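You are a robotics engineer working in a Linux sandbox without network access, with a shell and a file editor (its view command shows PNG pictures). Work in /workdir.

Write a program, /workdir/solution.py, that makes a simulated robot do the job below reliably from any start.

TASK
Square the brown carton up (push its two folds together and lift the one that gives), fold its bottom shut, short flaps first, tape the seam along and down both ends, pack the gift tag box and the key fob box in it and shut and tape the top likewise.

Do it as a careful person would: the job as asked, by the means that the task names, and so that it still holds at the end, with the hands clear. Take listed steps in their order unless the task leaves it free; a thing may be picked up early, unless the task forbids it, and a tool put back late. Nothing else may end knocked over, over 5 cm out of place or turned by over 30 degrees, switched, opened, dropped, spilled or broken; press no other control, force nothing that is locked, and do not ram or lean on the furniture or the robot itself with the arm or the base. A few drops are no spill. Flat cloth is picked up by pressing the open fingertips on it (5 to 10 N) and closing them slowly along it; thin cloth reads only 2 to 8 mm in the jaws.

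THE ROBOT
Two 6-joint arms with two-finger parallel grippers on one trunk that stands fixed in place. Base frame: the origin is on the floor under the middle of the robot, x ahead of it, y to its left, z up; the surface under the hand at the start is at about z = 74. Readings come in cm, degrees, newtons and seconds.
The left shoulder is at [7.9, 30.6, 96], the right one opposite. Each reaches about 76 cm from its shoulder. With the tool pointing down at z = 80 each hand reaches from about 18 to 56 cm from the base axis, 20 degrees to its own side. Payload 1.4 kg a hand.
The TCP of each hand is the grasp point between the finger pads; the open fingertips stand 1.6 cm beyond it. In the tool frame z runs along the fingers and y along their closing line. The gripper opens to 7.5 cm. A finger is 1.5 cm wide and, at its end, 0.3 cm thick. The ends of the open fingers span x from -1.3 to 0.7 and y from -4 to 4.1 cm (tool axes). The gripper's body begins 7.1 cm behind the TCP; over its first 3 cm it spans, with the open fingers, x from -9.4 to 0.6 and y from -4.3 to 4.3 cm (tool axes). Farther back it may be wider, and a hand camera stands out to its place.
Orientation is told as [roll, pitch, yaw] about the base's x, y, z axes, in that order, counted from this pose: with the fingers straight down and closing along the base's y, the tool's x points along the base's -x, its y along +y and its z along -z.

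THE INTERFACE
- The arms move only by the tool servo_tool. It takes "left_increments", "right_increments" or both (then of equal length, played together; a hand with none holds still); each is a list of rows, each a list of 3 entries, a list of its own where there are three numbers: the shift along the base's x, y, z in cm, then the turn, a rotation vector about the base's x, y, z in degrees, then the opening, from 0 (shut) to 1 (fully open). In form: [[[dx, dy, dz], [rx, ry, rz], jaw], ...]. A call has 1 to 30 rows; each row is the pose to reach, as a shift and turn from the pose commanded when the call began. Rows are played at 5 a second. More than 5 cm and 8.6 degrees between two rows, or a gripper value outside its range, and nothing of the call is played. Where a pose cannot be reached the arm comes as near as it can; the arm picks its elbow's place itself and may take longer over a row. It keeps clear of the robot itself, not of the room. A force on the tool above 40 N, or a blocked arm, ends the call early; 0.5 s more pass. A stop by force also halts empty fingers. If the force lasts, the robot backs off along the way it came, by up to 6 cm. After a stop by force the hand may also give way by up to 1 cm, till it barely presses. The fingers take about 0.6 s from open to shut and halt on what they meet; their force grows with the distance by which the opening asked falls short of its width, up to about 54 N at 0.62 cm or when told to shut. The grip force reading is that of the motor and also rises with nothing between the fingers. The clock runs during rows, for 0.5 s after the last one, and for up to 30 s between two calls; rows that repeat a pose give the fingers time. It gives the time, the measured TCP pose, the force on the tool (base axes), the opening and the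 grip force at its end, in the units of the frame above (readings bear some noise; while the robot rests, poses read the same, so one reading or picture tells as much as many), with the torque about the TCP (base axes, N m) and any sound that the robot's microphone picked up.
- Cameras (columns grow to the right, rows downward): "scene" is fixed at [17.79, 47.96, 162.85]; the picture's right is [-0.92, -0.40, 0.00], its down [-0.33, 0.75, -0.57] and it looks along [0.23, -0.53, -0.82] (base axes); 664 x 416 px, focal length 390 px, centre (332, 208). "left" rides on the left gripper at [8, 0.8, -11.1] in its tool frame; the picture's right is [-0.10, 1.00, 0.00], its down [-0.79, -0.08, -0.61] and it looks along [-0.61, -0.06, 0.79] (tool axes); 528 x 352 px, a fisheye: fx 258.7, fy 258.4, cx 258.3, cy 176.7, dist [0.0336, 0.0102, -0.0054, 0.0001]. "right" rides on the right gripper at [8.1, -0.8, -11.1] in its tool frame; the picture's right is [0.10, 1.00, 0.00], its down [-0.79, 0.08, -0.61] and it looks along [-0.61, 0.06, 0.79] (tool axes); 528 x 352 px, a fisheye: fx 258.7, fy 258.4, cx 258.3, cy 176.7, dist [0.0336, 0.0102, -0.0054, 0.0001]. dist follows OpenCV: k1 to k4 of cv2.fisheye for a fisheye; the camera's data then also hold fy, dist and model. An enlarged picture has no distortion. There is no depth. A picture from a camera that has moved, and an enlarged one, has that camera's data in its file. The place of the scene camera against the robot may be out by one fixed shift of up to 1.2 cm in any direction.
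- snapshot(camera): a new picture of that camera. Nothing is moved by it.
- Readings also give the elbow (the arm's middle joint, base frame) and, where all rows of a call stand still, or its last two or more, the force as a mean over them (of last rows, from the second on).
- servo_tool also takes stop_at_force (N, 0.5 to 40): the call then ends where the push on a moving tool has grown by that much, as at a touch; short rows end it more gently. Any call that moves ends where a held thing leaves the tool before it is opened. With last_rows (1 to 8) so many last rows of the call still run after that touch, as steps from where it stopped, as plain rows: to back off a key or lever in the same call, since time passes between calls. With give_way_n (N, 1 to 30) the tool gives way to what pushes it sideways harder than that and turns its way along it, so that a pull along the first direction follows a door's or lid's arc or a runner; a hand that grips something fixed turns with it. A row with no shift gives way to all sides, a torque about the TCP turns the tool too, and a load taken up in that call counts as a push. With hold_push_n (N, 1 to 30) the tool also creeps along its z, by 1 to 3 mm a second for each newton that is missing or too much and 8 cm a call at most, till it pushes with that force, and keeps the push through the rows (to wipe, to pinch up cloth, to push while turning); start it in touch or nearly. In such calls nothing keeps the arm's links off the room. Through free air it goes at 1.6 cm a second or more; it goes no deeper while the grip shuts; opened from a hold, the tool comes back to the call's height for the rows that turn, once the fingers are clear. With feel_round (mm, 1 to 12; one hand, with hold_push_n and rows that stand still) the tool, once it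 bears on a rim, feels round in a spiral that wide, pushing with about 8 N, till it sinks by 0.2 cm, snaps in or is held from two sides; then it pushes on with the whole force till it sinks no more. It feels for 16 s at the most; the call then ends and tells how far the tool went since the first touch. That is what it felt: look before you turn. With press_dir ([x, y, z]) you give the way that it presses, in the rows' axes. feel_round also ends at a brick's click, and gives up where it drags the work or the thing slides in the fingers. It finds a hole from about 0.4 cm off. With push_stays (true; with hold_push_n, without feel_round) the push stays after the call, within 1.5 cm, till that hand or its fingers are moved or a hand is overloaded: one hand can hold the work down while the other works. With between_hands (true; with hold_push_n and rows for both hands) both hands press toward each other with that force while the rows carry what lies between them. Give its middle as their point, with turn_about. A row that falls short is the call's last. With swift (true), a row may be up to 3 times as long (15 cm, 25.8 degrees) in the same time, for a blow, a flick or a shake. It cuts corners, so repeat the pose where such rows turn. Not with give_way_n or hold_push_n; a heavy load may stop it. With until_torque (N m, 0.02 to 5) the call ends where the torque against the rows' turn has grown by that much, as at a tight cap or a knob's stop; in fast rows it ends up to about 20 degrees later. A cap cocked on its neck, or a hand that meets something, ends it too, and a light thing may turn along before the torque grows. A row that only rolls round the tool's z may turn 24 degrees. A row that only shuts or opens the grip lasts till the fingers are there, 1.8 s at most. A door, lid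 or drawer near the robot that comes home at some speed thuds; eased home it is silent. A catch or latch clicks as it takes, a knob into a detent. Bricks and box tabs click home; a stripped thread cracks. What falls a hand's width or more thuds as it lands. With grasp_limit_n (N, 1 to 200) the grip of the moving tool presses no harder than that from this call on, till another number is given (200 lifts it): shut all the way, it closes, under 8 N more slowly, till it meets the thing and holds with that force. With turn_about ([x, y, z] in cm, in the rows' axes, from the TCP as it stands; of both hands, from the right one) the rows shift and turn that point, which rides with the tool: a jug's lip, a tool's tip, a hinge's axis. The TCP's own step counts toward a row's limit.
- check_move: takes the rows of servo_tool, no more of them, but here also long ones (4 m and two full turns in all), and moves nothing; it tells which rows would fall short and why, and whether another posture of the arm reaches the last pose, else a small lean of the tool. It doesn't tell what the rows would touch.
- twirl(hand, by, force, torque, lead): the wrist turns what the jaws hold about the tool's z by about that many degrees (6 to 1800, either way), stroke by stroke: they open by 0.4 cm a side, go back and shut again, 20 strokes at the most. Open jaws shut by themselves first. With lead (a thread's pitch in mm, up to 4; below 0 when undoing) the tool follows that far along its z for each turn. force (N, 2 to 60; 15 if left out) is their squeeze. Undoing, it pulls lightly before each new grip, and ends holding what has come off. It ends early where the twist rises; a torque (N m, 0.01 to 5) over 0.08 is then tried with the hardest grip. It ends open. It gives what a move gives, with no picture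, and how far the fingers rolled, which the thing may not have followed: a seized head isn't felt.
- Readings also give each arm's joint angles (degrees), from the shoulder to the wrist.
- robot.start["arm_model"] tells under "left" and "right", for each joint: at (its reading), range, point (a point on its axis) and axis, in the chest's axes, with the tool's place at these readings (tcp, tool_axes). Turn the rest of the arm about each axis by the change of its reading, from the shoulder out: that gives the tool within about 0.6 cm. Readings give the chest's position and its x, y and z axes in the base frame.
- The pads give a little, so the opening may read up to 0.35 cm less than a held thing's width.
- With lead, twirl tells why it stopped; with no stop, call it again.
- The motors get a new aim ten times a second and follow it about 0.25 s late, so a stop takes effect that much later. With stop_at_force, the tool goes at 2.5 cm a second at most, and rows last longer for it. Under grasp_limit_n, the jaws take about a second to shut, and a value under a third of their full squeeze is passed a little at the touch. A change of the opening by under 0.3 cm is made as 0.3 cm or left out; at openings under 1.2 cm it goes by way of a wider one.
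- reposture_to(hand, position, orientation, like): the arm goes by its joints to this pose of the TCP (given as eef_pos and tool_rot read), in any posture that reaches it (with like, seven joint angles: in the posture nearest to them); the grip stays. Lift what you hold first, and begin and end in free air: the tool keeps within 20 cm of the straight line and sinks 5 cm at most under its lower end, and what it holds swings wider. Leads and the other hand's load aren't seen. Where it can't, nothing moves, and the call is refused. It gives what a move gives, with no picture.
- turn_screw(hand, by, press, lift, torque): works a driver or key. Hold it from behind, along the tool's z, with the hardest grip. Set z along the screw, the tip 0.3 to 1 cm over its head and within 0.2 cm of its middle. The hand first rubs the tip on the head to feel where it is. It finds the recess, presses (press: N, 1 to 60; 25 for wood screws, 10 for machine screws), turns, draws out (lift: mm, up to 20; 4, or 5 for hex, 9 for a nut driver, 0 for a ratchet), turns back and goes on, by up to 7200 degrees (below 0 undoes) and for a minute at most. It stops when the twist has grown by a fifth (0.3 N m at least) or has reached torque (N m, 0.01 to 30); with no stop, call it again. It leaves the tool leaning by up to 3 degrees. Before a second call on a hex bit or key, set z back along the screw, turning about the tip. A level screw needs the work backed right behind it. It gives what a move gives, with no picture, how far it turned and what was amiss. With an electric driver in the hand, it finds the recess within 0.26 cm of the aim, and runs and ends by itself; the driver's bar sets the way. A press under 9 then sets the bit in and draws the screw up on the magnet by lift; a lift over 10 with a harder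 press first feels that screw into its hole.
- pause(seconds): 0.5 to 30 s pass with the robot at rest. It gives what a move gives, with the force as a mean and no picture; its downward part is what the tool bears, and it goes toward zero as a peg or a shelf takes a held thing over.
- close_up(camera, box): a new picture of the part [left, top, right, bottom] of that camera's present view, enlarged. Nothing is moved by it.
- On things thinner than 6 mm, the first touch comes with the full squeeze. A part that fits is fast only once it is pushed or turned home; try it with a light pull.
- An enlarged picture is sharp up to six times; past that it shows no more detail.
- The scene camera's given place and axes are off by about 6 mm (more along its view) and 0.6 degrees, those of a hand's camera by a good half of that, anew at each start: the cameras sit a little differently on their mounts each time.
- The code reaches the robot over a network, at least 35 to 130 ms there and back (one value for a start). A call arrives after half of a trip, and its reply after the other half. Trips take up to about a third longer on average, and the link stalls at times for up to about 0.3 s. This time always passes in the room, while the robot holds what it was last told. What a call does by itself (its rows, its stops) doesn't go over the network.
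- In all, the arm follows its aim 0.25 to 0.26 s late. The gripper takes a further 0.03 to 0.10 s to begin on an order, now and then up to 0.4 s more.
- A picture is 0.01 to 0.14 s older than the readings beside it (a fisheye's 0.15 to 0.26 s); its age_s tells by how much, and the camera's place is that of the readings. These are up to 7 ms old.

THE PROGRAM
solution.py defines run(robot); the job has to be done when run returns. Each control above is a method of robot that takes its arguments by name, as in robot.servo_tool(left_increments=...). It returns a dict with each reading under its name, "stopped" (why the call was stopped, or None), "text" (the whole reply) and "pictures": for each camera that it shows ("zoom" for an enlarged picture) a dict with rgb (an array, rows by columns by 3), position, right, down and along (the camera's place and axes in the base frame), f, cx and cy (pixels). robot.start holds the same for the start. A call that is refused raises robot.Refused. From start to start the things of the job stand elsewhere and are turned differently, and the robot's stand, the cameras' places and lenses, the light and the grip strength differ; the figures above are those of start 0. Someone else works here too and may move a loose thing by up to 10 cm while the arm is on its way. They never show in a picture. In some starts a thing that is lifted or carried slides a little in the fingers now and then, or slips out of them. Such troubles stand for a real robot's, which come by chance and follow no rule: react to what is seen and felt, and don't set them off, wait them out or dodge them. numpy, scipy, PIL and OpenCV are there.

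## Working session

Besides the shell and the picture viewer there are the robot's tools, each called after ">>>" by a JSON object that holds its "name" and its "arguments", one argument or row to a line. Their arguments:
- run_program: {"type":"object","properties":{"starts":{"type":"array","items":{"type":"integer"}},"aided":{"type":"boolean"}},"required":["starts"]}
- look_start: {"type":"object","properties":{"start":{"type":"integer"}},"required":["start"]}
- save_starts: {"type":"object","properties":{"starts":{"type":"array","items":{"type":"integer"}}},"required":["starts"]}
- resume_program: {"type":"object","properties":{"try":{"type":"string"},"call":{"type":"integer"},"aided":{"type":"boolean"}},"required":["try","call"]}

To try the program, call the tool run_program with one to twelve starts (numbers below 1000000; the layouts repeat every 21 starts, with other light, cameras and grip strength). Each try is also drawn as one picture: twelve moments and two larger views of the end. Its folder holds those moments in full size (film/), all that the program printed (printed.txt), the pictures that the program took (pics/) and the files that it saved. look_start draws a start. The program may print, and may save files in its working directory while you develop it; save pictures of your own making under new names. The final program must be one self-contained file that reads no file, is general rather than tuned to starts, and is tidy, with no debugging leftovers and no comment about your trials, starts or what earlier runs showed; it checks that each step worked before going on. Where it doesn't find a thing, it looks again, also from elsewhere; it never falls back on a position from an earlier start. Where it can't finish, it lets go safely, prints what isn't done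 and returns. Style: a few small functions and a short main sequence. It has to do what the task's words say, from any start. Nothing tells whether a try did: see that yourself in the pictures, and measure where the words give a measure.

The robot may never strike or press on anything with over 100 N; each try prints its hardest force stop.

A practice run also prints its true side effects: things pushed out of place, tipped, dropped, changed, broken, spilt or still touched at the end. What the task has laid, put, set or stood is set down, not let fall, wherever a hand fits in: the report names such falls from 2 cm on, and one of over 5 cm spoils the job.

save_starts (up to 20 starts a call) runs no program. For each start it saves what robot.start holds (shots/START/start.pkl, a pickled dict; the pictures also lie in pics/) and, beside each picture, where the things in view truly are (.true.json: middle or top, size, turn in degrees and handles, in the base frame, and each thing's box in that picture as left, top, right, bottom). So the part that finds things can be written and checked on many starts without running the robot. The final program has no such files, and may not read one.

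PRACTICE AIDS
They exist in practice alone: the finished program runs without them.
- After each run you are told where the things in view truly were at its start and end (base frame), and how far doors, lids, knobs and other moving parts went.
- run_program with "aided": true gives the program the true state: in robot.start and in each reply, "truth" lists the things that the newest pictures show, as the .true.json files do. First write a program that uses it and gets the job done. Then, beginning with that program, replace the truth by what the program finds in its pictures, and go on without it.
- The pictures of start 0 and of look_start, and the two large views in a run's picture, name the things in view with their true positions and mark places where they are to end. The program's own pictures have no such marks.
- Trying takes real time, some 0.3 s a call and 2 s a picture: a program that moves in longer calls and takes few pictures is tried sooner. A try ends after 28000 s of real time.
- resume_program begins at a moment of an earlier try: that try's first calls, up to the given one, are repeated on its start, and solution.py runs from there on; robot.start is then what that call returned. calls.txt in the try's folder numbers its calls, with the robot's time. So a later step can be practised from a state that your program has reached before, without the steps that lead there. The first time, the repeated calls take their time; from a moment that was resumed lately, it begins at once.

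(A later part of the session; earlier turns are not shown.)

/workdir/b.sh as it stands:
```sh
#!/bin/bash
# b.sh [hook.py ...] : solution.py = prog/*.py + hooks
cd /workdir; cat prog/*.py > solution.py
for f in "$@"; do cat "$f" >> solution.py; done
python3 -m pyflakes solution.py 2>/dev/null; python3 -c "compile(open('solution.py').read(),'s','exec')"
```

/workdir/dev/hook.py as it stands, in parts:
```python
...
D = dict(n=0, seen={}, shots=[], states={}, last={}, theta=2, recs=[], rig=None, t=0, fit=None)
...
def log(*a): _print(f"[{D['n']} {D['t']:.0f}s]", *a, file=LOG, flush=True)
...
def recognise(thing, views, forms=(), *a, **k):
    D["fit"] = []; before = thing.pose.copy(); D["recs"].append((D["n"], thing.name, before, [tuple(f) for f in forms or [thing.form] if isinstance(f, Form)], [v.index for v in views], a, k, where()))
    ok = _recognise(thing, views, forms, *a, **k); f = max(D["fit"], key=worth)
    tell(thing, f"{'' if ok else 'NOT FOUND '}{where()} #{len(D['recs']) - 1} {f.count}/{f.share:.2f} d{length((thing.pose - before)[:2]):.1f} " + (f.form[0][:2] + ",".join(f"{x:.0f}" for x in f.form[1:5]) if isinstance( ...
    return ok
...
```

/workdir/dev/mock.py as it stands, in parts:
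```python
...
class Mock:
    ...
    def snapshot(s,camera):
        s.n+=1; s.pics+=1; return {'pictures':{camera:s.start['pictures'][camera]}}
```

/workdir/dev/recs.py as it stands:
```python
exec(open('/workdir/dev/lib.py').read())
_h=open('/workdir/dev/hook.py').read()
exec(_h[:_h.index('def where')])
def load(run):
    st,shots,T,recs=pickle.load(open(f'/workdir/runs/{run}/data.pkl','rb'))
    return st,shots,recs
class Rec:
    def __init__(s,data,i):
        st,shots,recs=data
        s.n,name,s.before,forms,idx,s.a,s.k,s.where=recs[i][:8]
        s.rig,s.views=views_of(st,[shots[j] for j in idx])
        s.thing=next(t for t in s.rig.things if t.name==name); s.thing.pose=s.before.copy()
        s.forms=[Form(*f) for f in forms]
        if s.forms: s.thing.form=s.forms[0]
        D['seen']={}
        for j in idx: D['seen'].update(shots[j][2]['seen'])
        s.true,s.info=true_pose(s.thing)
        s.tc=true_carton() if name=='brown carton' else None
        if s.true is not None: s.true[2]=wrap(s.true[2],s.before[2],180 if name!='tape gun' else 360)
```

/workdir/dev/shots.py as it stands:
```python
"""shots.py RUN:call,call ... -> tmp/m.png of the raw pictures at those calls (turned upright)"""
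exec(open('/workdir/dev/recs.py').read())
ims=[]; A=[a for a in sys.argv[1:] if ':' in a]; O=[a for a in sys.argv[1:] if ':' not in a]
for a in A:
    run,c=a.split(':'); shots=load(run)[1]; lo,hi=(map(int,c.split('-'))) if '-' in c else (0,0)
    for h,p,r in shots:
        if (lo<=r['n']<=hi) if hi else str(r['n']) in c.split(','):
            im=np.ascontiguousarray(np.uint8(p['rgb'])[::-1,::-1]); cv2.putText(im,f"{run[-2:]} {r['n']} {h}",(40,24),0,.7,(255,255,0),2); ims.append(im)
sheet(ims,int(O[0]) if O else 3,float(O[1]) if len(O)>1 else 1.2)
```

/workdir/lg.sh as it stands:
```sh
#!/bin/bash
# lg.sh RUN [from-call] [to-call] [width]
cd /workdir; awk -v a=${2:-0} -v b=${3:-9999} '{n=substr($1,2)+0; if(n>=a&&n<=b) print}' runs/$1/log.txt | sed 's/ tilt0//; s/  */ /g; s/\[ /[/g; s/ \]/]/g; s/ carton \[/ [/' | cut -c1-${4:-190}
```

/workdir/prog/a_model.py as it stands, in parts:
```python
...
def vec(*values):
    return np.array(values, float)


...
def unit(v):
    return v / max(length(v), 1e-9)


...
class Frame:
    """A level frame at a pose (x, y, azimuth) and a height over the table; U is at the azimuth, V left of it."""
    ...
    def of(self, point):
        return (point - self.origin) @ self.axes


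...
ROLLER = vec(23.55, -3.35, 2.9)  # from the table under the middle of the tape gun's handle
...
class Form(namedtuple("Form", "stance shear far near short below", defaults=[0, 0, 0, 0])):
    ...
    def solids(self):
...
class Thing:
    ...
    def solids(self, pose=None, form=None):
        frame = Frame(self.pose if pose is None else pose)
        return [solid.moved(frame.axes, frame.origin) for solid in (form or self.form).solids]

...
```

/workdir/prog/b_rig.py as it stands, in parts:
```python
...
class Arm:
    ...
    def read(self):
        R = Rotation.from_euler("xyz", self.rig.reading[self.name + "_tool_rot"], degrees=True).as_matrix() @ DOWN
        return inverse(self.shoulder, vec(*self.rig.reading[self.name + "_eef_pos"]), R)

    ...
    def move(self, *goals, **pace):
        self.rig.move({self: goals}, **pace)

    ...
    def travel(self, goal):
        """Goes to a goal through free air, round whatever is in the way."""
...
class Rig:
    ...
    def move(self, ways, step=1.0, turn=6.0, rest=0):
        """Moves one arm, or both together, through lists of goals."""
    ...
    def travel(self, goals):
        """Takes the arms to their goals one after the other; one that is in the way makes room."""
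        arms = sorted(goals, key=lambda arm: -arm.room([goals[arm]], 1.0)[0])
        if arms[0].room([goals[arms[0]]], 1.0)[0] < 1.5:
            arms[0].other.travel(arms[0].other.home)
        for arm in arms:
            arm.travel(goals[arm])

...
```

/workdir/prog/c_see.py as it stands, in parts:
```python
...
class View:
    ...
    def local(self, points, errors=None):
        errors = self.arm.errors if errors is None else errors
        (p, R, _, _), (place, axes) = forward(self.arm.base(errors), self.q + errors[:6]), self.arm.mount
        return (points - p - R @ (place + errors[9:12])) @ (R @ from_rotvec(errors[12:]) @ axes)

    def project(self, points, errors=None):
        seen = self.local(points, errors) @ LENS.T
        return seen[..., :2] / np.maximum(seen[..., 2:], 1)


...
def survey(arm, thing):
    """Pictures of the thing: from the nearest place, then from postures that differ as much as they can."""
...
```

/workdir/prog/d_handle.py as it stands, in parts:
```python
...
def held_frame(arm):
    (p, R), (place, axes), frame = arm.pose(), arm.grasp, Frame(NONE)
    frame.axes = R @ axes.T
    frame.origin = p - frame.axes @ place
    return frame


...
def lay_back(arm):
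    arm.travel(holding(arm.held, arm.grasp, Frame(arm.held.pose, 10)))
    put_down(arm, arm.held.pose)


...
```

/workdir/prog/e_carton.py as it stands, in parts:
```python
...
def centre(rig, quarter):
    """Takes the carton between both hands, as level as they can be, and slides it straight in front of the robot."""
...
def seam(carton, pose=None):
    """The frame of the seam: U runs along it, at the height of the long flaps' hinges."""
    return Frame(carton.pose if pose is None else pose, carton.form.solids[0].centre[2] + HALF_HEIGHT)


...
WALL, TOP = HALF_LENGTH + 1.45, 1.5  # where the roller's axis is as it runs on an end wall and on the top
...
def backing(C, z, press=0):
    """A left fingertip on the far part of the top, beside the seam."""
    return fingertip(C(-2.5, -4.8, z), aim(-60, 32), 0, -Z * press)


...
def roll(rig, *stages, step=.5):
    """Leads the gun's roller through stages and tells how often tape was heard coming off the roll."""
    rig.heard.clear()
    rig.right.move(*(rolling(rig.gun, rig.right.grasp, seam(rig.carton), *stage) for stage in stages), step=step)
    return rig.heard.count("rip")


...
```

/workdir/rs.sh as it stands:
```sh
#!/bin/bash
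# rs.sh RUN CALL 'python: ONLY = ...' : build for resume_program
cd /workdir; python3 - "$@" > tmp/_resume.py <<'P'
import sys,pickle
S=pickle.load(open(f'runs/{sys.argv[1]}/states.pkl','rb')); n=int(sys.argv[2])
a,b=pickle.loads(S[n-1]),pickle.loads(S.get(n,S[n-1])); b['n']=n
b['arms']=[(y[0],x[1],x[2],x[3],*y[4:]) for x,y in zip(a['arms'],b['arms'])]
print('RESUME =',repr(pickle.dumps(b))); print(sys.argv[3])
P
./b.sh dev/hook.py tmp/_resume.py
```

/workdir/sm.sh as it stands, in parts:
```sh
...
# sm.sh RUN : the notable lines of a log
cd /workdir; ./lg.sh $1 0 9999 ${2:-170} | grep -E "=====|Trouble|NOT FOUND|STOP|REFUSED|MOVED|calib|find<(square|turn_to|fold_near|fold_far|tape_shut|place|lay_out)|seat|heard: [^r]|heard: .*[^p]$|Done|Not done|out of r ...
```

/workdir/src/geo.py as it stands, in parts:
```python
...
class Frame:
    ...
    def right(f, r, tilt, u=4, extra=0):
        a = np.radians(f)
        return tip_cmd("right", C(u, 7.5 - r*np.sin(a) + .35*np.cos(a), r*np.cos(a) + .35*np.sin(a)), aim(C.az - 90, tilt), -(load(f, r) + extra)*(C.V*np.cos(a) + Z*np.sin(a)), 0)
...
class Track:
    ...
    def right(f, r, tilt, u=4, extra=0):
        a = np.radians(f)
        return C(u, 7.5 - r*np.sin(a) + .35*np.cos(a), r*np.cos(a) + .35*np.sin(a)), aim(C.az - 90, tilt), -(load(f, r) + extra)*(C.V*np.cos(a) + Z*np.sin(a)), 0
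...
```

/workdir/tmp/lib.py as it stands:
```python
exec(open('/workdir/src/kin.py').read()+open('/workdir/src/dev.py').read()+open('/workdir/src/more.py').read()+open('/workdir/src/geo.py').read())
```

View /workdir/tmp/m.png

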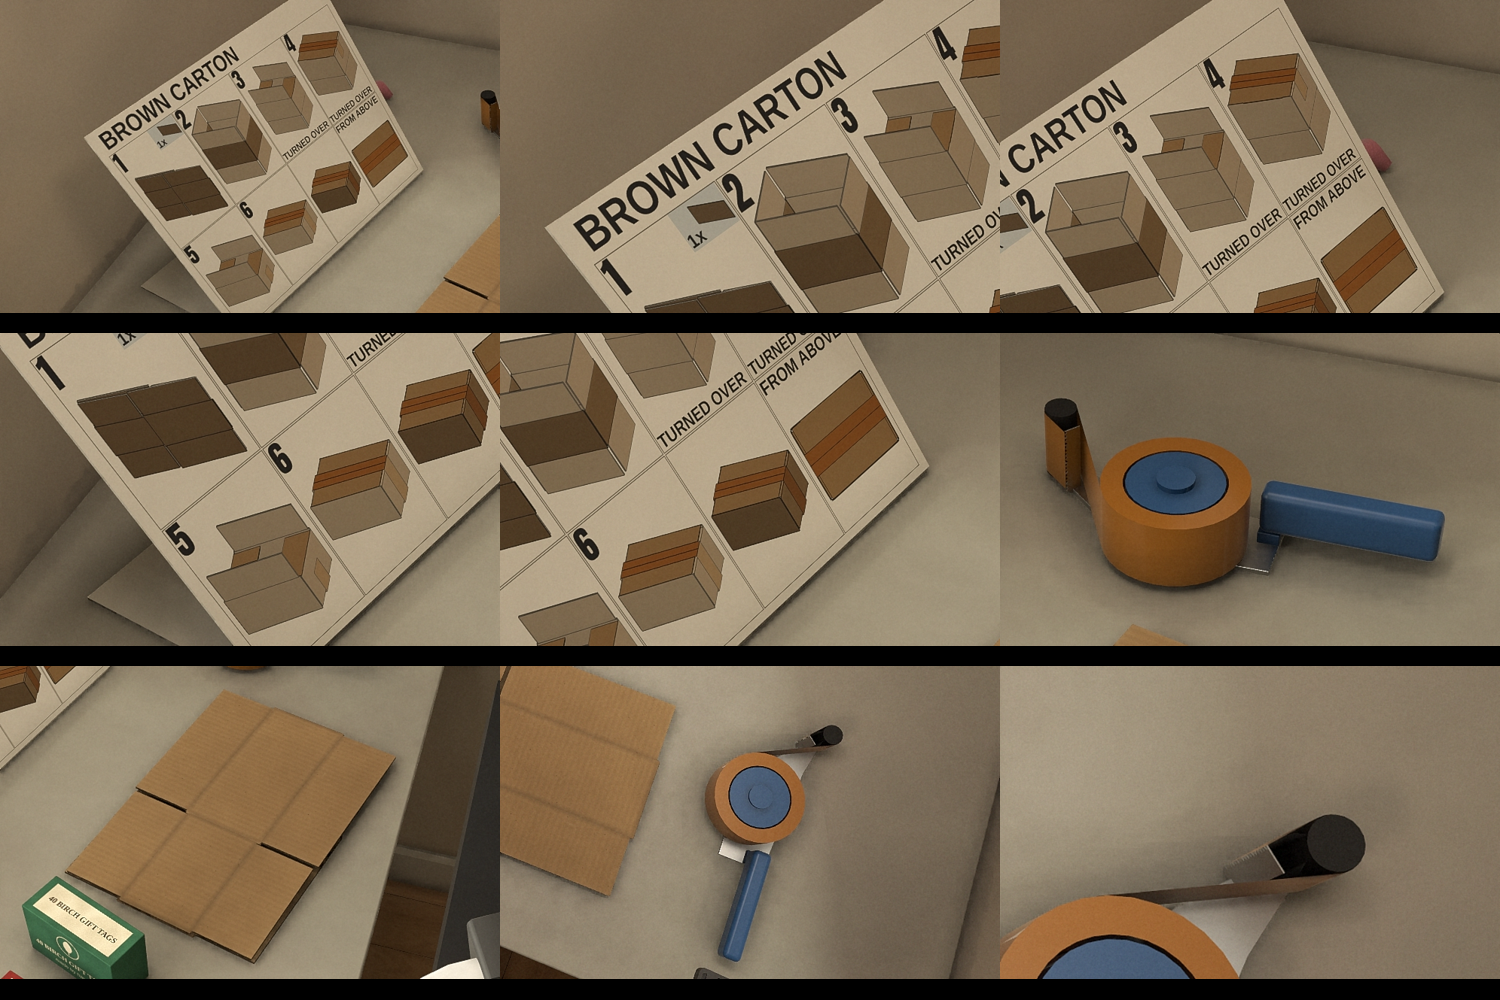

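```bash
cd /workdir; python3 dev/shots.py 125_start40:310-362 3 1.1
```

```text
(no output)
```

View /workdir/tmp/m.png

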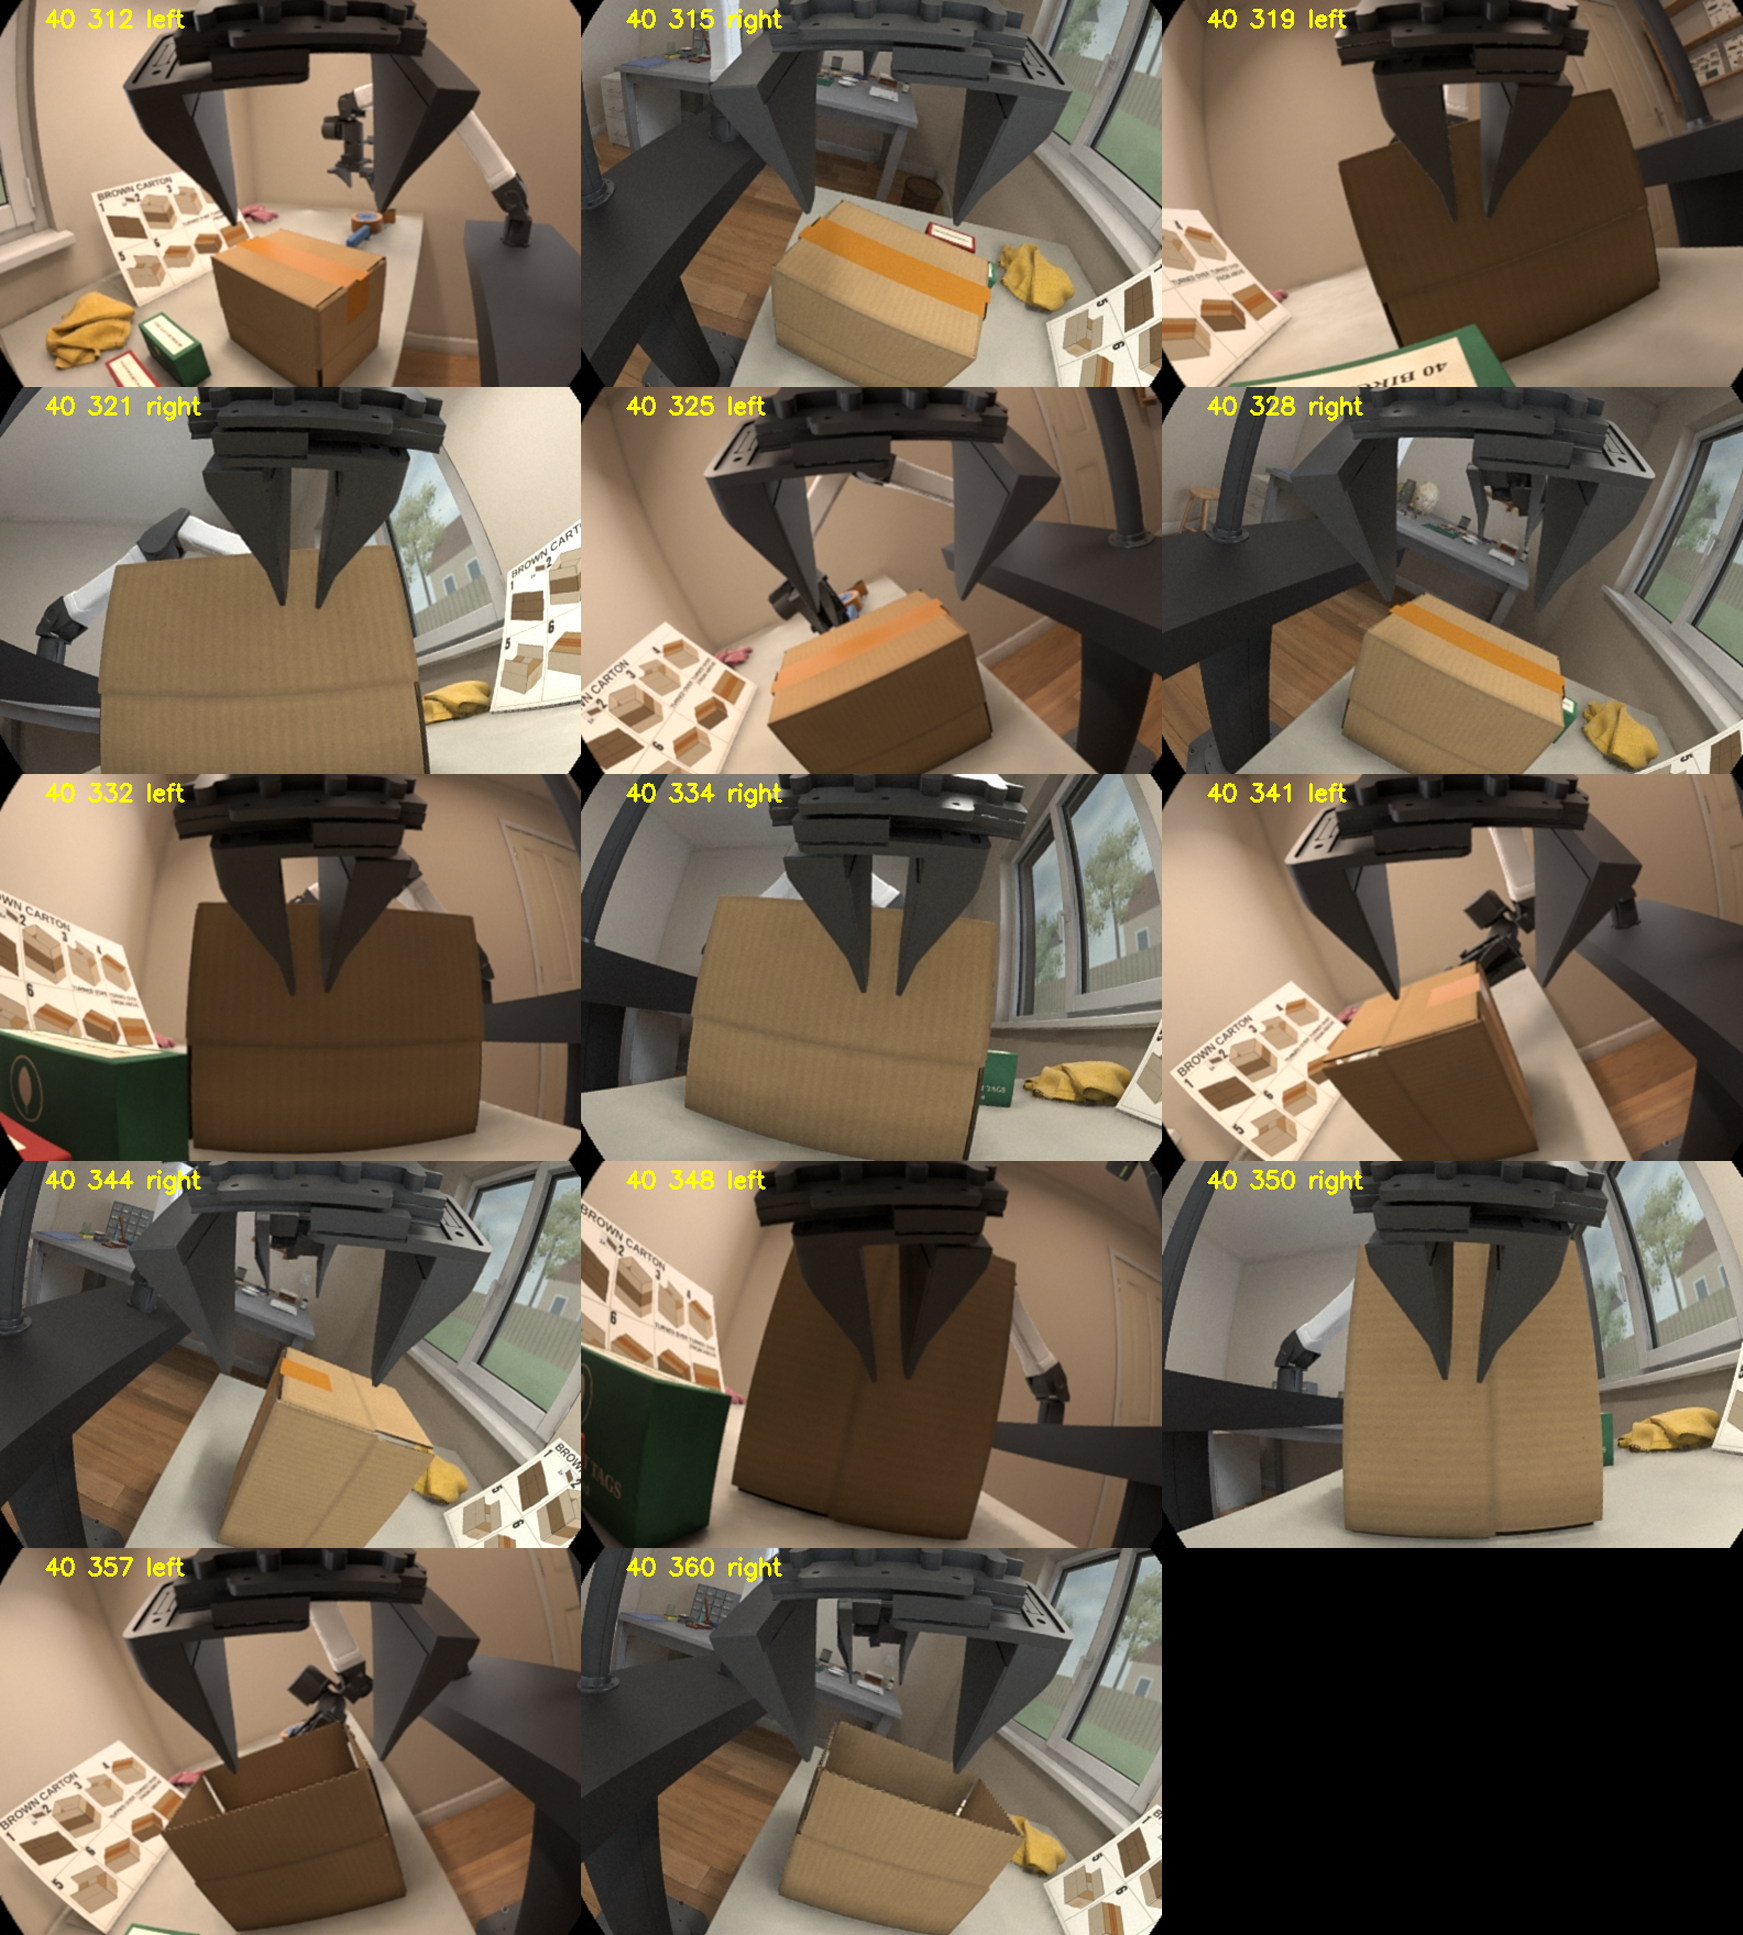

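```bash
cd /workdir; cat > tmp/p1.py <<'P'
def trueroller(rig):
    rig.robot.snapshot(camera="right"); t = D["seen"].get("blue tape gun"); C = seam(rig.carton)
    c, h = C.of(vec(*t["centre"])), C.of(vec(*t["handles"][0])); F = held_frame(rig.right)
    log("   true centre", c, "handle", h, "in hand", F.of(vec(*t["centre"])), F.of(vec(*t["handles"][0])), "roller read", C.of(F(*ROLLER)))
def probe(rig):
    C, left = seam(rig.carton), rig.left; outward = -C.U * 7
    def r(*s, **k):
        n = roll(rig, *s, **k); trueroller(rig); return n
    r((10.3, TOP, 44), (11.8, 1.7, 44), (WALL + .6, .8, 44), (WALL + .8, -.4, 44), (WALL + .5, -2, 44))
    r((WALL, -2, 44, outward))
    for z in (-3, -4, -5.2): r((WALL, z, 44, outward))
    r((WALL, -4.8, 44), (WALL + 2.5, -5, 44), step=.8)
    left.move(*(backing(C, z) for z in (.3, 3)))
    left.travel(left.home)
    roll(rig, (WALL + 5, -4, 60), (WALL + 8, -1, 75), (WALL + 8, 4, 75), step=1.2)
    lay_back(rig.right); rig.right.travel(rig.right.home)
    for arm in rig.arms:
        list(islice(survey(arm, rig.carton), 3)); arm.travel(arm.home)
ONLY=[("probe",probe)]; tidy_up=lambda rig:0
P
./rs.sh 125_start38 340 "$(cat tmp/p1.py)"
```

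```text
(no output)
```

>>> {"name": "resume_program", "arguments": {
  "try": "125_start38",
  "call": 340,
  "aided": true
}}

```text
start 38: the program ran to its end; ended at 680 s after 40 calls; force stops 0; side effects: none; picture: runs/126_start38/film.png
truly, at the start (base frame, cm): brown carton middle [47.9, -5.7, 74.2], turned -85.0 degrees; gift tag box middle [53.7, 12.8, 77.7], turned -113.0 degrees; brown carton inside top [43.4, -6.2, 81.8], turned -85.0 degrees; key fob box middle [55.2, 25.8, 77.0], turned -150.0 degrees; brown carton left bottom flap middle [39.1, -3.0, 74.8], turned to 0.0 degrees (shut 90.0, open 0.0); brown carton front bottom flap middle [39.0, -6.6, 74.2], turned to 0.0 degrees (shut 90.0, open 0.0); brown carton back bottom flap middle [40.5, -21.5, 75.1], turned to 0.0 degrees (shut 90.0, open 0.0); brown carton left wall middle [47.6, -2.2, 74.8], turned to 2.0 degrees (shut 90.0, open 0.0); brown carton back wall middle [49.3, -20.7, 75.1], turned to 178.0 degrees (shut 90.0, open 0.0); brown carton left top flap middle [56.0, -1.4, 74.8], turned to 0.0 degrees (shut 90.0, open 0.0); brown carton front top flap middle [56.7, -4.9, 74.2], turned to 0.0 degrees (shut 90.0, open 0.0); brown carton back top flap middle [58.1, -19.8, 75.1], turned to 0.0 degrees (shut 90.0, open 0.0)
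truly, at the end (base frame, cm): brown carton middle [41.2, -8.9, 86.6], turned -16.0 degrees; gift tag box middle [60.5, 12.4, 77.7], turned -101.0 degrees; brown carton inside top [43.4, -1.5, 91.1], turned -16.0 degrees; key fob box middle [60.5, 21.6, 77.0], turned -101.0 degrees; brown carton front bottom flap middle [42.3, -5.2, 91.7], turned to 90.3 degrees (shut 90.0, open 0.0); brown carton left bottom flap middle [36.5, 0.3, 91.0], turned to 95.0 degrees (shut 90.0, open 0.0); brown carton left wall middle [32.9, 1.5, 86.6], turned to 87.5 degrees (shut 90.0, open 0.0); brown carton back bottom flap middle [45.1, 2.0, 91.7], turned to 90.4 degrees (shut 90.0, open 0.0); brown carton back wall middle [46.1, 5.7, 86.6], turned to 92.5 degrees (shut 90.0, open 0.0); brown carton right bottom flap middle [50.8, -3.5, 91.0], turned to 94.7 degrees (shut 90.0, open 0.0); brown carton front top flap middle [41.2, -8.9, 77.8], turned to 0.5 degrees (shut 90.0, open 0.0); brown carton left top flap middle [33.0, 1.5, 78.2], turned to 1.0 degrees (shut 90.0, open 0.0); brown carton right wall middle [54.4, -4.7, 86.6], turned to 87.5 degrees (shut 90.0, open 0.0); brown carton back top flap middle [46.1, 5.5, 77.8], turned to 2.0 degrees (shut 90.0, open 0.0)
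truly, parts that move: brown carton left bottom flap turns from 90 (shut) to 0 (open) degrees: 0 at the start, 0 to 167.1 on the way, 95 at the end; brown carton front bottom flap turns from 90 (shut) to 0 (open) degrees: 0 at the start, -0.9 to 90.4 on the way, 90.3 at the end; brown carton back bottom flap turns from 90 (shut) to 0 (open) degrees: 0 at the start, -2.6 to 90.5 on the way, 90.4 at the end; brown carton left wall turns from 90 (shut) to 0 (open) degrees: 2 at the start, 2 to 135 on the way, 87.5 at the end; brown carton back wall turns from 90 (shut) to 0 (open) degrees: 178 at the start, 45 to 178 on the way, 92.5 at the end; brown carton left top flap turns from 90 (shut) to 0 (open) degrees: 0 at the start, 0 to 3.7 on the way, 1 at the end; brown carton front top flap turns from 90 (shut) to 0 (open) degrees: 0 at the start, -1.7 to 1.5 on the way, 0.5 at the end; brown carton back top flap turns from 90 (shut) to 0 (open) degrees: 0 at the start, -1 to 3.2 on the way, 2 at the end
[380] Done.
```

```bash
cd /workdir; ./lg.sh 126_start38 0 999 200; python3 dev/shots.py 126_start38:358-380 3 1.1
```

```text
[340 0s] ===== probe
[342 617s] true centre [20. -0.1 12.1] handle [28.1 0.1 17.] in hand [8.9 1.5 2.8] [-0.3 -0.6 2.9] roller read [12.9 -0.2 -1.6]
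[343 619s] r<probe heard: rip
[344 619s] true centre [19.3 0.1 12.] handle [27.4 0.2 17.1] in hand [8.9 1.2 2.8] [-0.5 -0.6 3.] roller read [11.8 0.2 -1.4]
[346 620s] true centre [19.3 0.1 11.6] handle [27.3 0.1 16.7] in hand [8.8 1.2 2.9] [-0.5 -0.6 2.9] roller read [11.7 -0.1 -1.8]
[347 622s] r<probe heard: rip
[348 622s] true centre [19.4 -0. 10.8] handle [27.4 0. 15.8] in hand [8.8 1.2 2.8] [-0.5 -0.6 2.9] roller read [11.7 -0.2 -2.6]
[350 623s] true centre [19.4 -0. 9.6] handle [27.4 0. 14.7] in hand [8.8 1.2 2.8] [-0.5 -0.5 2.9] roller read [11.7 -0.2 -3.8]
[352 625s] true centre [21.9 0.2 8.6] handle [29.8 0.2 13.8] in hand [9.1 1.5 2.9] [-0.2 -0.3 2.9] roller read [15. 0.1 -4.9]
[355 635s] probe heard: snap
[380 680s] Done.
```

View /workdir/tmp/m.png

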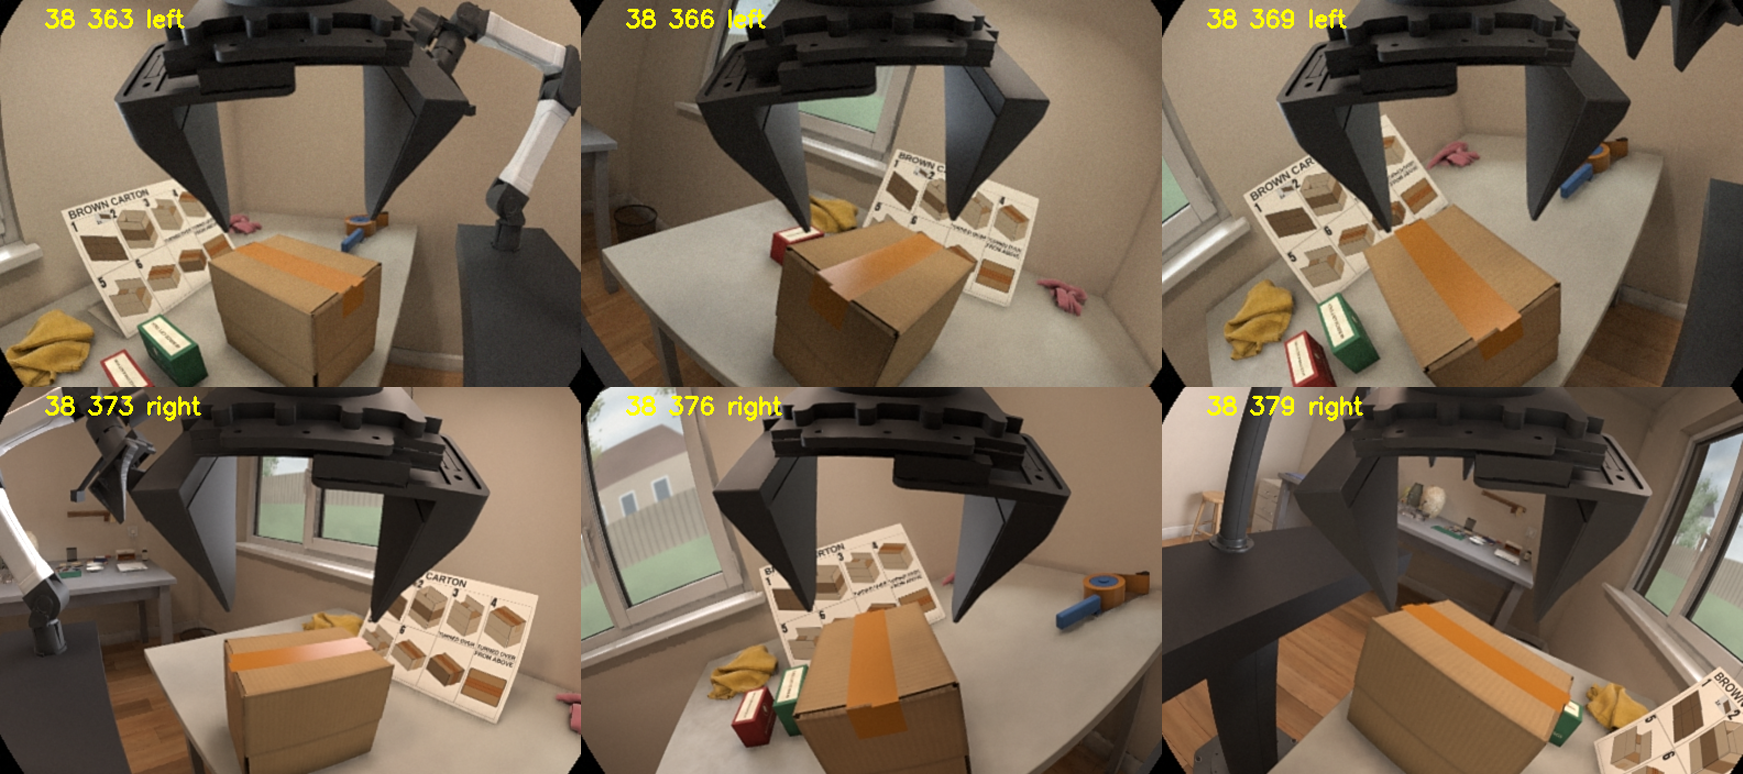

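```bash
cd /workdir; cat dev/recs.py; cat tmp/v1.py
```

```text
exec(open('/workdir/dev/lib.py').read())
_h=open('/workdir/dev/hook.py').read()
exec(_h[:_h.index('def where')])
def load(run):
    st,shots,T,recs=pickle.load(open(f'/workdir/runs/{run}/data.pkl','rb'))
    return st,shots,recs
class Rec:
    def __init__(s,data,i):
        st,shots,recs=data
        s.n,name,s.before,forms,idx,s.a,s.k,s.where=recs[i][:8]
        s.rig,s.views=views_of(st,[shots[j] for j in idx])
        s.thing=next(t for t in s.rig.things if t.name==name); s.thing.pose=s.before.copy()
        s.forms=[Form(*f) for f in forms]
        if s.forms: s.thing.form=s.forms[0]
        D['seen']={}
        for j in idx: D['seen'].update(shots[j][2]['seen'])
        s.true,s.info=true_pose(s.thing)
        s.tc=true_carton() if name=='brown carton' else None
        if s.true is not None: s.true[2]=wrap(s.true[2],s.before[2],180 if name!='tape gun' else 360)
exec(open('/workdir/dev/recs.py').read())
ims=[]
for a in sys.argv[1:]:
    run,ii=a.split(':'); data=load(run)
    for i in map(int,ii.split(',')):
        r=Rec(data,i); ok=recognise(r.thing,r.views,r.forms,*r.a,**r.k); print(run,i,ok,r.thing.pose,r.true)
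        for v in r.views:
            e=v.evidence[r.thing.colour]
            ims+=[cv2.resize(draw(v,[r.thing]),None,fx=.5,fy=.5,interpolation=cv2.INTER_AREA)[::-1,::-1],np.dstack([np.clip(-e,0,1)*120,np.clip(e,0,1)*255,e*0])[::-1,::-1]]
sheet(ims,2,.9)
```

```bash
cd /workdir; cat dev/lib.py | head -40; cat > dev/ends.py <<'P'
"""ends.py RUN ... : rectified end walls and top of the taped carton -> tmp/m.png"""
exec(open('/workdir/dev/recs.py').read())
rows=[]
def patch(v,o,a,b,wa,wb,s=12):
    i,j=np.meshgrid(np.arange(int(wa*s))/s,np.arange(int(wb*s))/s)
    px=v.project(o+i[...,None]*a+j[...,None]*b)
    im=cv2.remap(v.rgb,np.float32(px[...,0]),np.float32(px[...,1]),cv2.INTER_LINEAR)
    return np.uint8(np.clip(im*150/max(np.median(im[...,0]),1),0,255))
for run in sys.argv[1:]:
    data=load(run); row=[]
    for i,rec in enumerate(data[2]):
        if rec[1]!='brown carton' or not (rec[7].startswith('find<tape_shut') or rec[7].startswith('find<turn_to') and rec[3][-1][0]=='on end'): continue
        r=Rec(data,i)
        if not recognise(r.thing,r.views,r.forms,*r.a,**r.k): continue
        if r.thing.form.stance=='on end':
            F=Frame(r.thing.pose); S=r.thing.solids(); w=max((s for s in S[::3]),key=lambda s:s.centre[2])
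            a,b=w.axes[:,0],w.axes[:,1]
            if b[0]<0: b=-b
            im=patch(r.views[-1],w.centre+Z*.18-a*8-b*5.7,a,b,16,11); tag='far'
        elif rec[7].startswith('find<tape_shut'):
            C=seam(r.thing); v=max(r.views,key=lambda v:-(v.local(C(12.35,0,-5))-v.local(C(11.35,0,-5)))@unit(v.local(C(11.35,0,-5))))
            im=patch(v,C(11.35,-8,.65),C.V,-Z,16,11); tag='near'
        else: continue
        for k in range(0,10,2): cv2.line(im,(0,12+k*12),(25,12+k*12),(255,255,255),1)
        cv2.putText(im,f"{run[:3]}/{run[-2:]} {r.n} {tag}",(30,125),0,.45,(255,255,0),1); row.append(im)
    rows+=row
W=9; rows+=[rows[0]*0]*(-len(rows)%W)
cv2.imwrite('/workdir/tmp/m.png',np.vstack([np.hstack(rows[i:i+W]) for i in range(0,len(rows),W)])[...,::-1])
P
time python3 dev/ends.py 125_start35 125_start36 125_start39 125_start40 111_start22 111_start23 111_start25 118_start26 118_start30
```

```text
import sys,runpy,os,time,pickle,glob,json; sys.path.insert(0,'/workdir/dev'); from mock import *
os.chdir('/workdir/tmp')
for _f in sorted(glob.glob('/workdir/prog/*.py')): exec(compile(open(_f).read(),_f,'exec'))
from PIL import Image
np.set_printoptions(precision=2,suppress=True,linewidth=170)
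class Still:
    def __init__(s,start): s.start=start
def views_of(start,shots):
    rig=Rig(Still(start)); V=[]
    for h,pic,r in shots:
        rig.reading=r
        if 'errors' in r: rig.left.errors,rig.right.errors=r['errors']
        V.append(View(getattr(rig,h),pic))
    return rig,V
def run_views(run):
    st,shots,T=pickle.load(open(f'/workdir/runs/{run}/data.pkl','rb'))[:3]
    return (*views_of(st,shots),T)
def sheet(ims,cols=4,scale=.5,out='/workdir/tmp/m.png'):
    ims=[cv2.resize(np.uint8(np.clip(i,0,255)),None,fx=scale,fy=scale,interpolation=cv2.INTER_AREA if scale<1 else cv2.INTER_CUBIC) for i in ims]
    ims+=[ims[0]*0]*(-len(ims)%cols)
    Image.fromarray(np.vstack([np.hstack(ims[i:i+cols]) for i in range(0,len(ims),cols)])).save(out)
def draw(v,things,w=4):
    im=np.ascontiguousarray(cv2.resize(np.uint8(np.clip(v.rgb,0,255)),None,fx=2,fy=2,interpolation=cv2.INTER_CUBIC))
    for t in things:
        S=shown(t)
        for p in outline(v,S)[1]: cv2.circle(im,tuple(np.int32((p*2+.5)*8)),14,(255,0,255),-1,shift=3)
        for p in match(v,t.colour,S,w).pixels: cv2.circle(im,tuple(np.int32((p*2+.5)*8)),12,(0,255,255),-1,shift=3)
    return im
def flat(pose): return Thing('carton','brown',FLAT,pose)
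def true_flat(T):
    c=T['brown carton']; return vec(*(vec(*c['centre'])+rot(Z,c['yaw'])@X*7.5)[:2],c['yaw'])
def true_box(T,n): return vec(*T[n]['centre'][:2],T[n]['yaw']+90)
def true_gun(T): g=T['blue tape gun']; return vec(*g['handles'][0][:2],g['yaw'])
real	0m59.587s
user	0m57.907s
sys	0m0.865s
```

View /workdir/tmp/m.png

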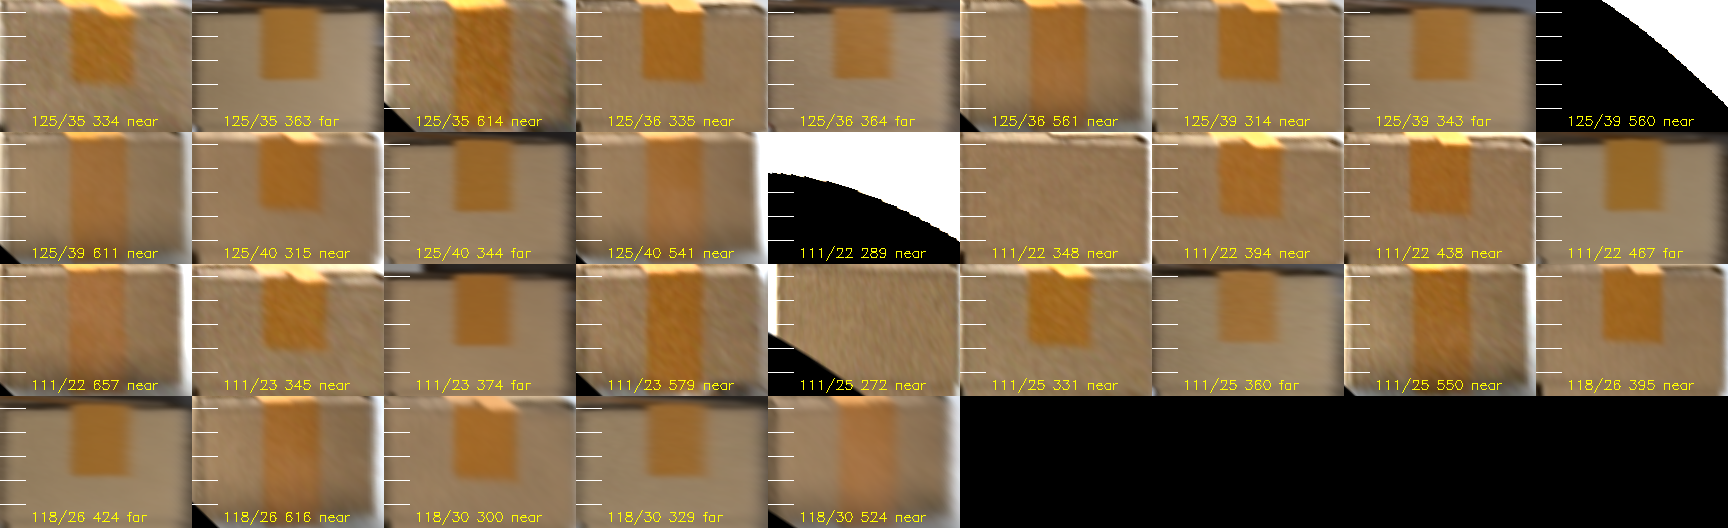

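```bash
cd /workdir; grep -h -B1 -A1 "may have been moved" runs/125_start3[589]/log.txt | sed 's/  */ /g' | cut -c1-170 | head -50; python3 tmp/v1.py 125_start38:22
```

```text
[236 430s] NOT FOUND confirm<take_flap #22 22/0.17 d0.0 st91,5,1,99 carton [42.2 -0.7 89.9] err [-0.1 0.5 0.4] z86.6 tilt0 th90 RB103 LB96
[236 430s] Trouble: the brown carton may have been moved
[244 440s] find<fold_far_flap #23 157/0.53 d0.7 st89,-0,4,98 carton [42.5 -1.3 88.5] err [ 0.2 -0.1 -1. ] z86.6 tilt0 th90 RB96 LB96
--
[399 767s] NOT FOUND confirm<take_flap #42 26/0.30 d0.0 st93,0,3,4 carton [ 45.1 -2.2 177.1] err [-0.1 -0. -0.1] z79.2 tilt0 th87 FB90 RB92 BB90 LB92
[399 767s] Trouble: the brown carton may have been moved
[407 778s] find<place_carton #43 264/0.90 d0.1 st92,-0,-2,1 carton [ 45.2 -2.2 175. ] err [-0. -0.1 -2.2] z79.2 tilt0 th87 FB90 RB92 BB90 LB92
--
[487 930s] NOT FOUND confirm<take_flap #56 17/0.17 d0.0 st93,-0,2,99 carton [42.6 -0.7 89.5] err [-0. 0.2 -0.8] z79.2 tilt0 th87 FB90 RT96 BB90 LB90 LT92
[487 930s] Trouble: the brown carton may have been moved
[495 941s] find<fold_far_flap #57 150/0.59 d0.3 st91,-0,4,98 carton [42.9 -0.7 90.1] err [ 0.3 0.2 -0.3] z79.2 tilt0 th87 FB90 RB92 RT96 BB90 LB90 LT54
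--
[229 385s] NOT FOUND confirm<take_flap #22 1/0.01 d0.0 st90,-4,0,98 carton [41.4 -0.6 89.2] err [-0.3 0.2 -0.7] z86.6 tilt0 th90 RB108 LB95
[229 385s] Trouble: the brown carton may have been moved
[237 395s] find<fold_far_flap #23 282/0.78 d0.6 st89,-3,-0,98 carton [41.7 -1.1 89.4] err [-0.1 -0.3 -0.6] z86.6 tilt0 th90 RB95 LB95
--
[414 788s] confirm<shut_flaps #43 100/0.68 d5.0 st88,97,88,98 carton [ 49. -2.5 163.2] err [ 5.1 -1.5 0.4] z86.6 tilt0 th87 FB90 RB95 BB90 LB95
[414 788s] Trouble: the brown carton may have been moved
[419 795s] find<tape_shut #44 66/0.96 d0.0 gun [ 46.6 -46.8 -96.9] err [-0.3 -0.8 0.1] 
--
[216 382s] NOT FOUND confirm<take_flap #18 47/0.45 d0.0 st88,1,-7,97 carton [42. -1. 91.8] err [0.1 0.3 0.4] z86.6 tilt0 th89 RB104 LB96
[216 382s] Trouble: the brown carton may have been moved
[224 393s] find<fold_far_flap #19 244/0.73 d0.4 st87,-1,3,98 carton [42.2 -1.4 91.1] err [ 0.3 -0. -0.2] z86.6 tilt0 th89 RB96 LB96
--
[379 718s] NOT FOUND confirm<take_flap #38 35/0.31 d0.0 st93,2,3,6 carton [ 45. -2. 180.] err [ 0. -0.1 0.4] z79.2 tilt0 th87 FB90 RB93 BB90 LB93
[379 718s] Trouble: the brown carton may have been moved
[387 729s] find<place_carton #39 271/0.78 d0.2 st93,2,-2,1 carton [ 45.2 -2.1 179.1] err [ 0.2 -0.2 -0.5] z79.2 tilt0 th87 FB90 RB93 BB90 LB93
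--
[464 876s] NOT FOUND confirm<take_flap #51 12/0.10 d0.0 st92,-6,-2,98 carton [42.8 -0.7 89.5] err [ 0.2 0.4 -0.5] z79.2 tilt0 th87 FB90 RB92 RT96 BB90 LB90 LT95
[464 876s] Trouble: the brown carton may have been moved
[472 887s] find<fold_far_flap #52 191/0.70 d0.3 st90,-3,-0,98 carton [42.6 -0.9 89.1] err [ 0.1 0.1 -0.8] z79.2 tilt0 th87 FB90 RB92 RT96 BB90 LB90 LT56
125_start38 22 False [41.4 -0.6 89.2] [41.8 -0.8 90. ]
```

View /workdir/tmp/m.png

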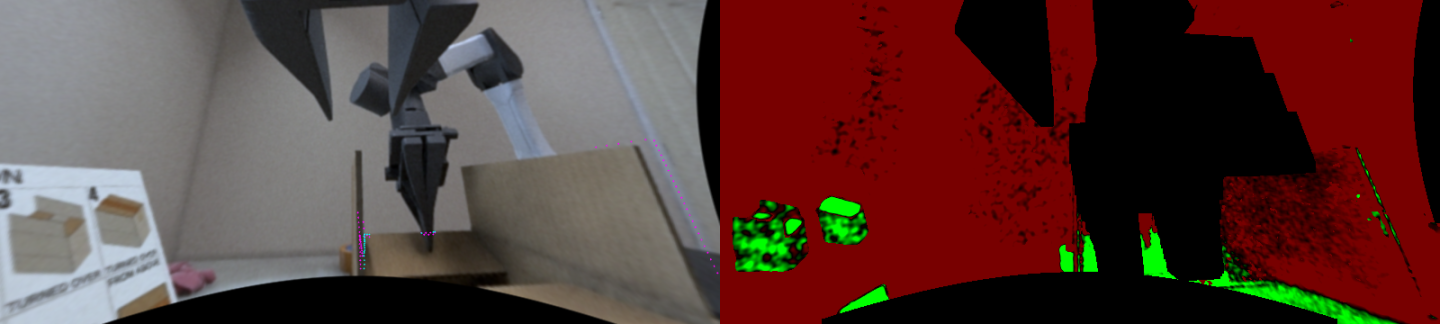

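```bash
cd /workdir; grep -h -B2 -A2 "sprung" runs/1[12]*/log.txt | sed 's/  */ /g' | cut -c1-170 | head -40; grep -l sprung runs/1*/log.txt; python3 tmp/v1.py 125_start33:23 125_start36:$(grep -B1 sprung runs/125_start36/log.txt | grep -o '#[0-9]*' | tr -d '#' | head -1)
```

```text
[239 430s] fold_short_flaps l miss[ 0. 0. -0.3] [ 41.6 -0.8 -87.9] z86.6 tilt0 th88 RB107 LB95
[242 433s] find<fold_far_flap #23 148/0.95 d1.1 st87,-5,1,41 carton [40.9 -0.1 89.1] err [-0.7 0.7 -3. ] z86.6 tilt0 th88 RB107 LB95
[242 433s] Trouble: a short flap has sprung up
[250 442s] find<fold_far_flap #24 188/0.74 d1.1 st87,-2,-3,37 carton [41.6 -0.9 91.1] err [ 0. -0.1 -1. ] z86.6 tilt0 th88 RB96 LB95
[256 450s] confirm<fold_short_flaps #25 206/0.74 d0.5 st87,-1,-2,37 carton [41.8 -0.5 92.4] err [0.2 0.3 0.3] z86.6 tilt0 th88 RB96 LB95
--
[221 391s] fold_short_flaps l miss[-0. -0.1 -0.2] [ 41.8 -1.5 -89.2] z86.6 tilt0 th89 RB107 LB96
[224 394s] find<fold_far_flap #20 109/0.92 d0.9 st89,-4,0,40 carton [41.2 -0.8 87.8] err [-0.6 0.7 -3. ] z86.6 tilt0 th89 RB107 LB96
[224 394s] Trouble: a short flap has sprung up
[232 403s] find<fold_far_flap #21 210/0.70 d0.7 st89,-2,-1,38 carton [41.7 -1.3 90.1] err [-0.1 0.2 -0.7] z86.6 tilt0 th89 RB96 LB96
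[238 410s] confirm<fold_short_flaps #22 218/0.71 d0.3 st89,-3,-2,38 carton [42. -1.3 90.5] err [ 0.2 0.2 -0.2] z86.6 tilt0 th89 RB96 LB96
runs/125_start33/log.txt
runs/125_start36/log.txt
125_start33 23 True [40.9 -0.2 88.9] [41.6 -0.8 92.1]
125_start36 20 True [41.1 -0.8 87.7] [41.8 -1.5 90.8]
```

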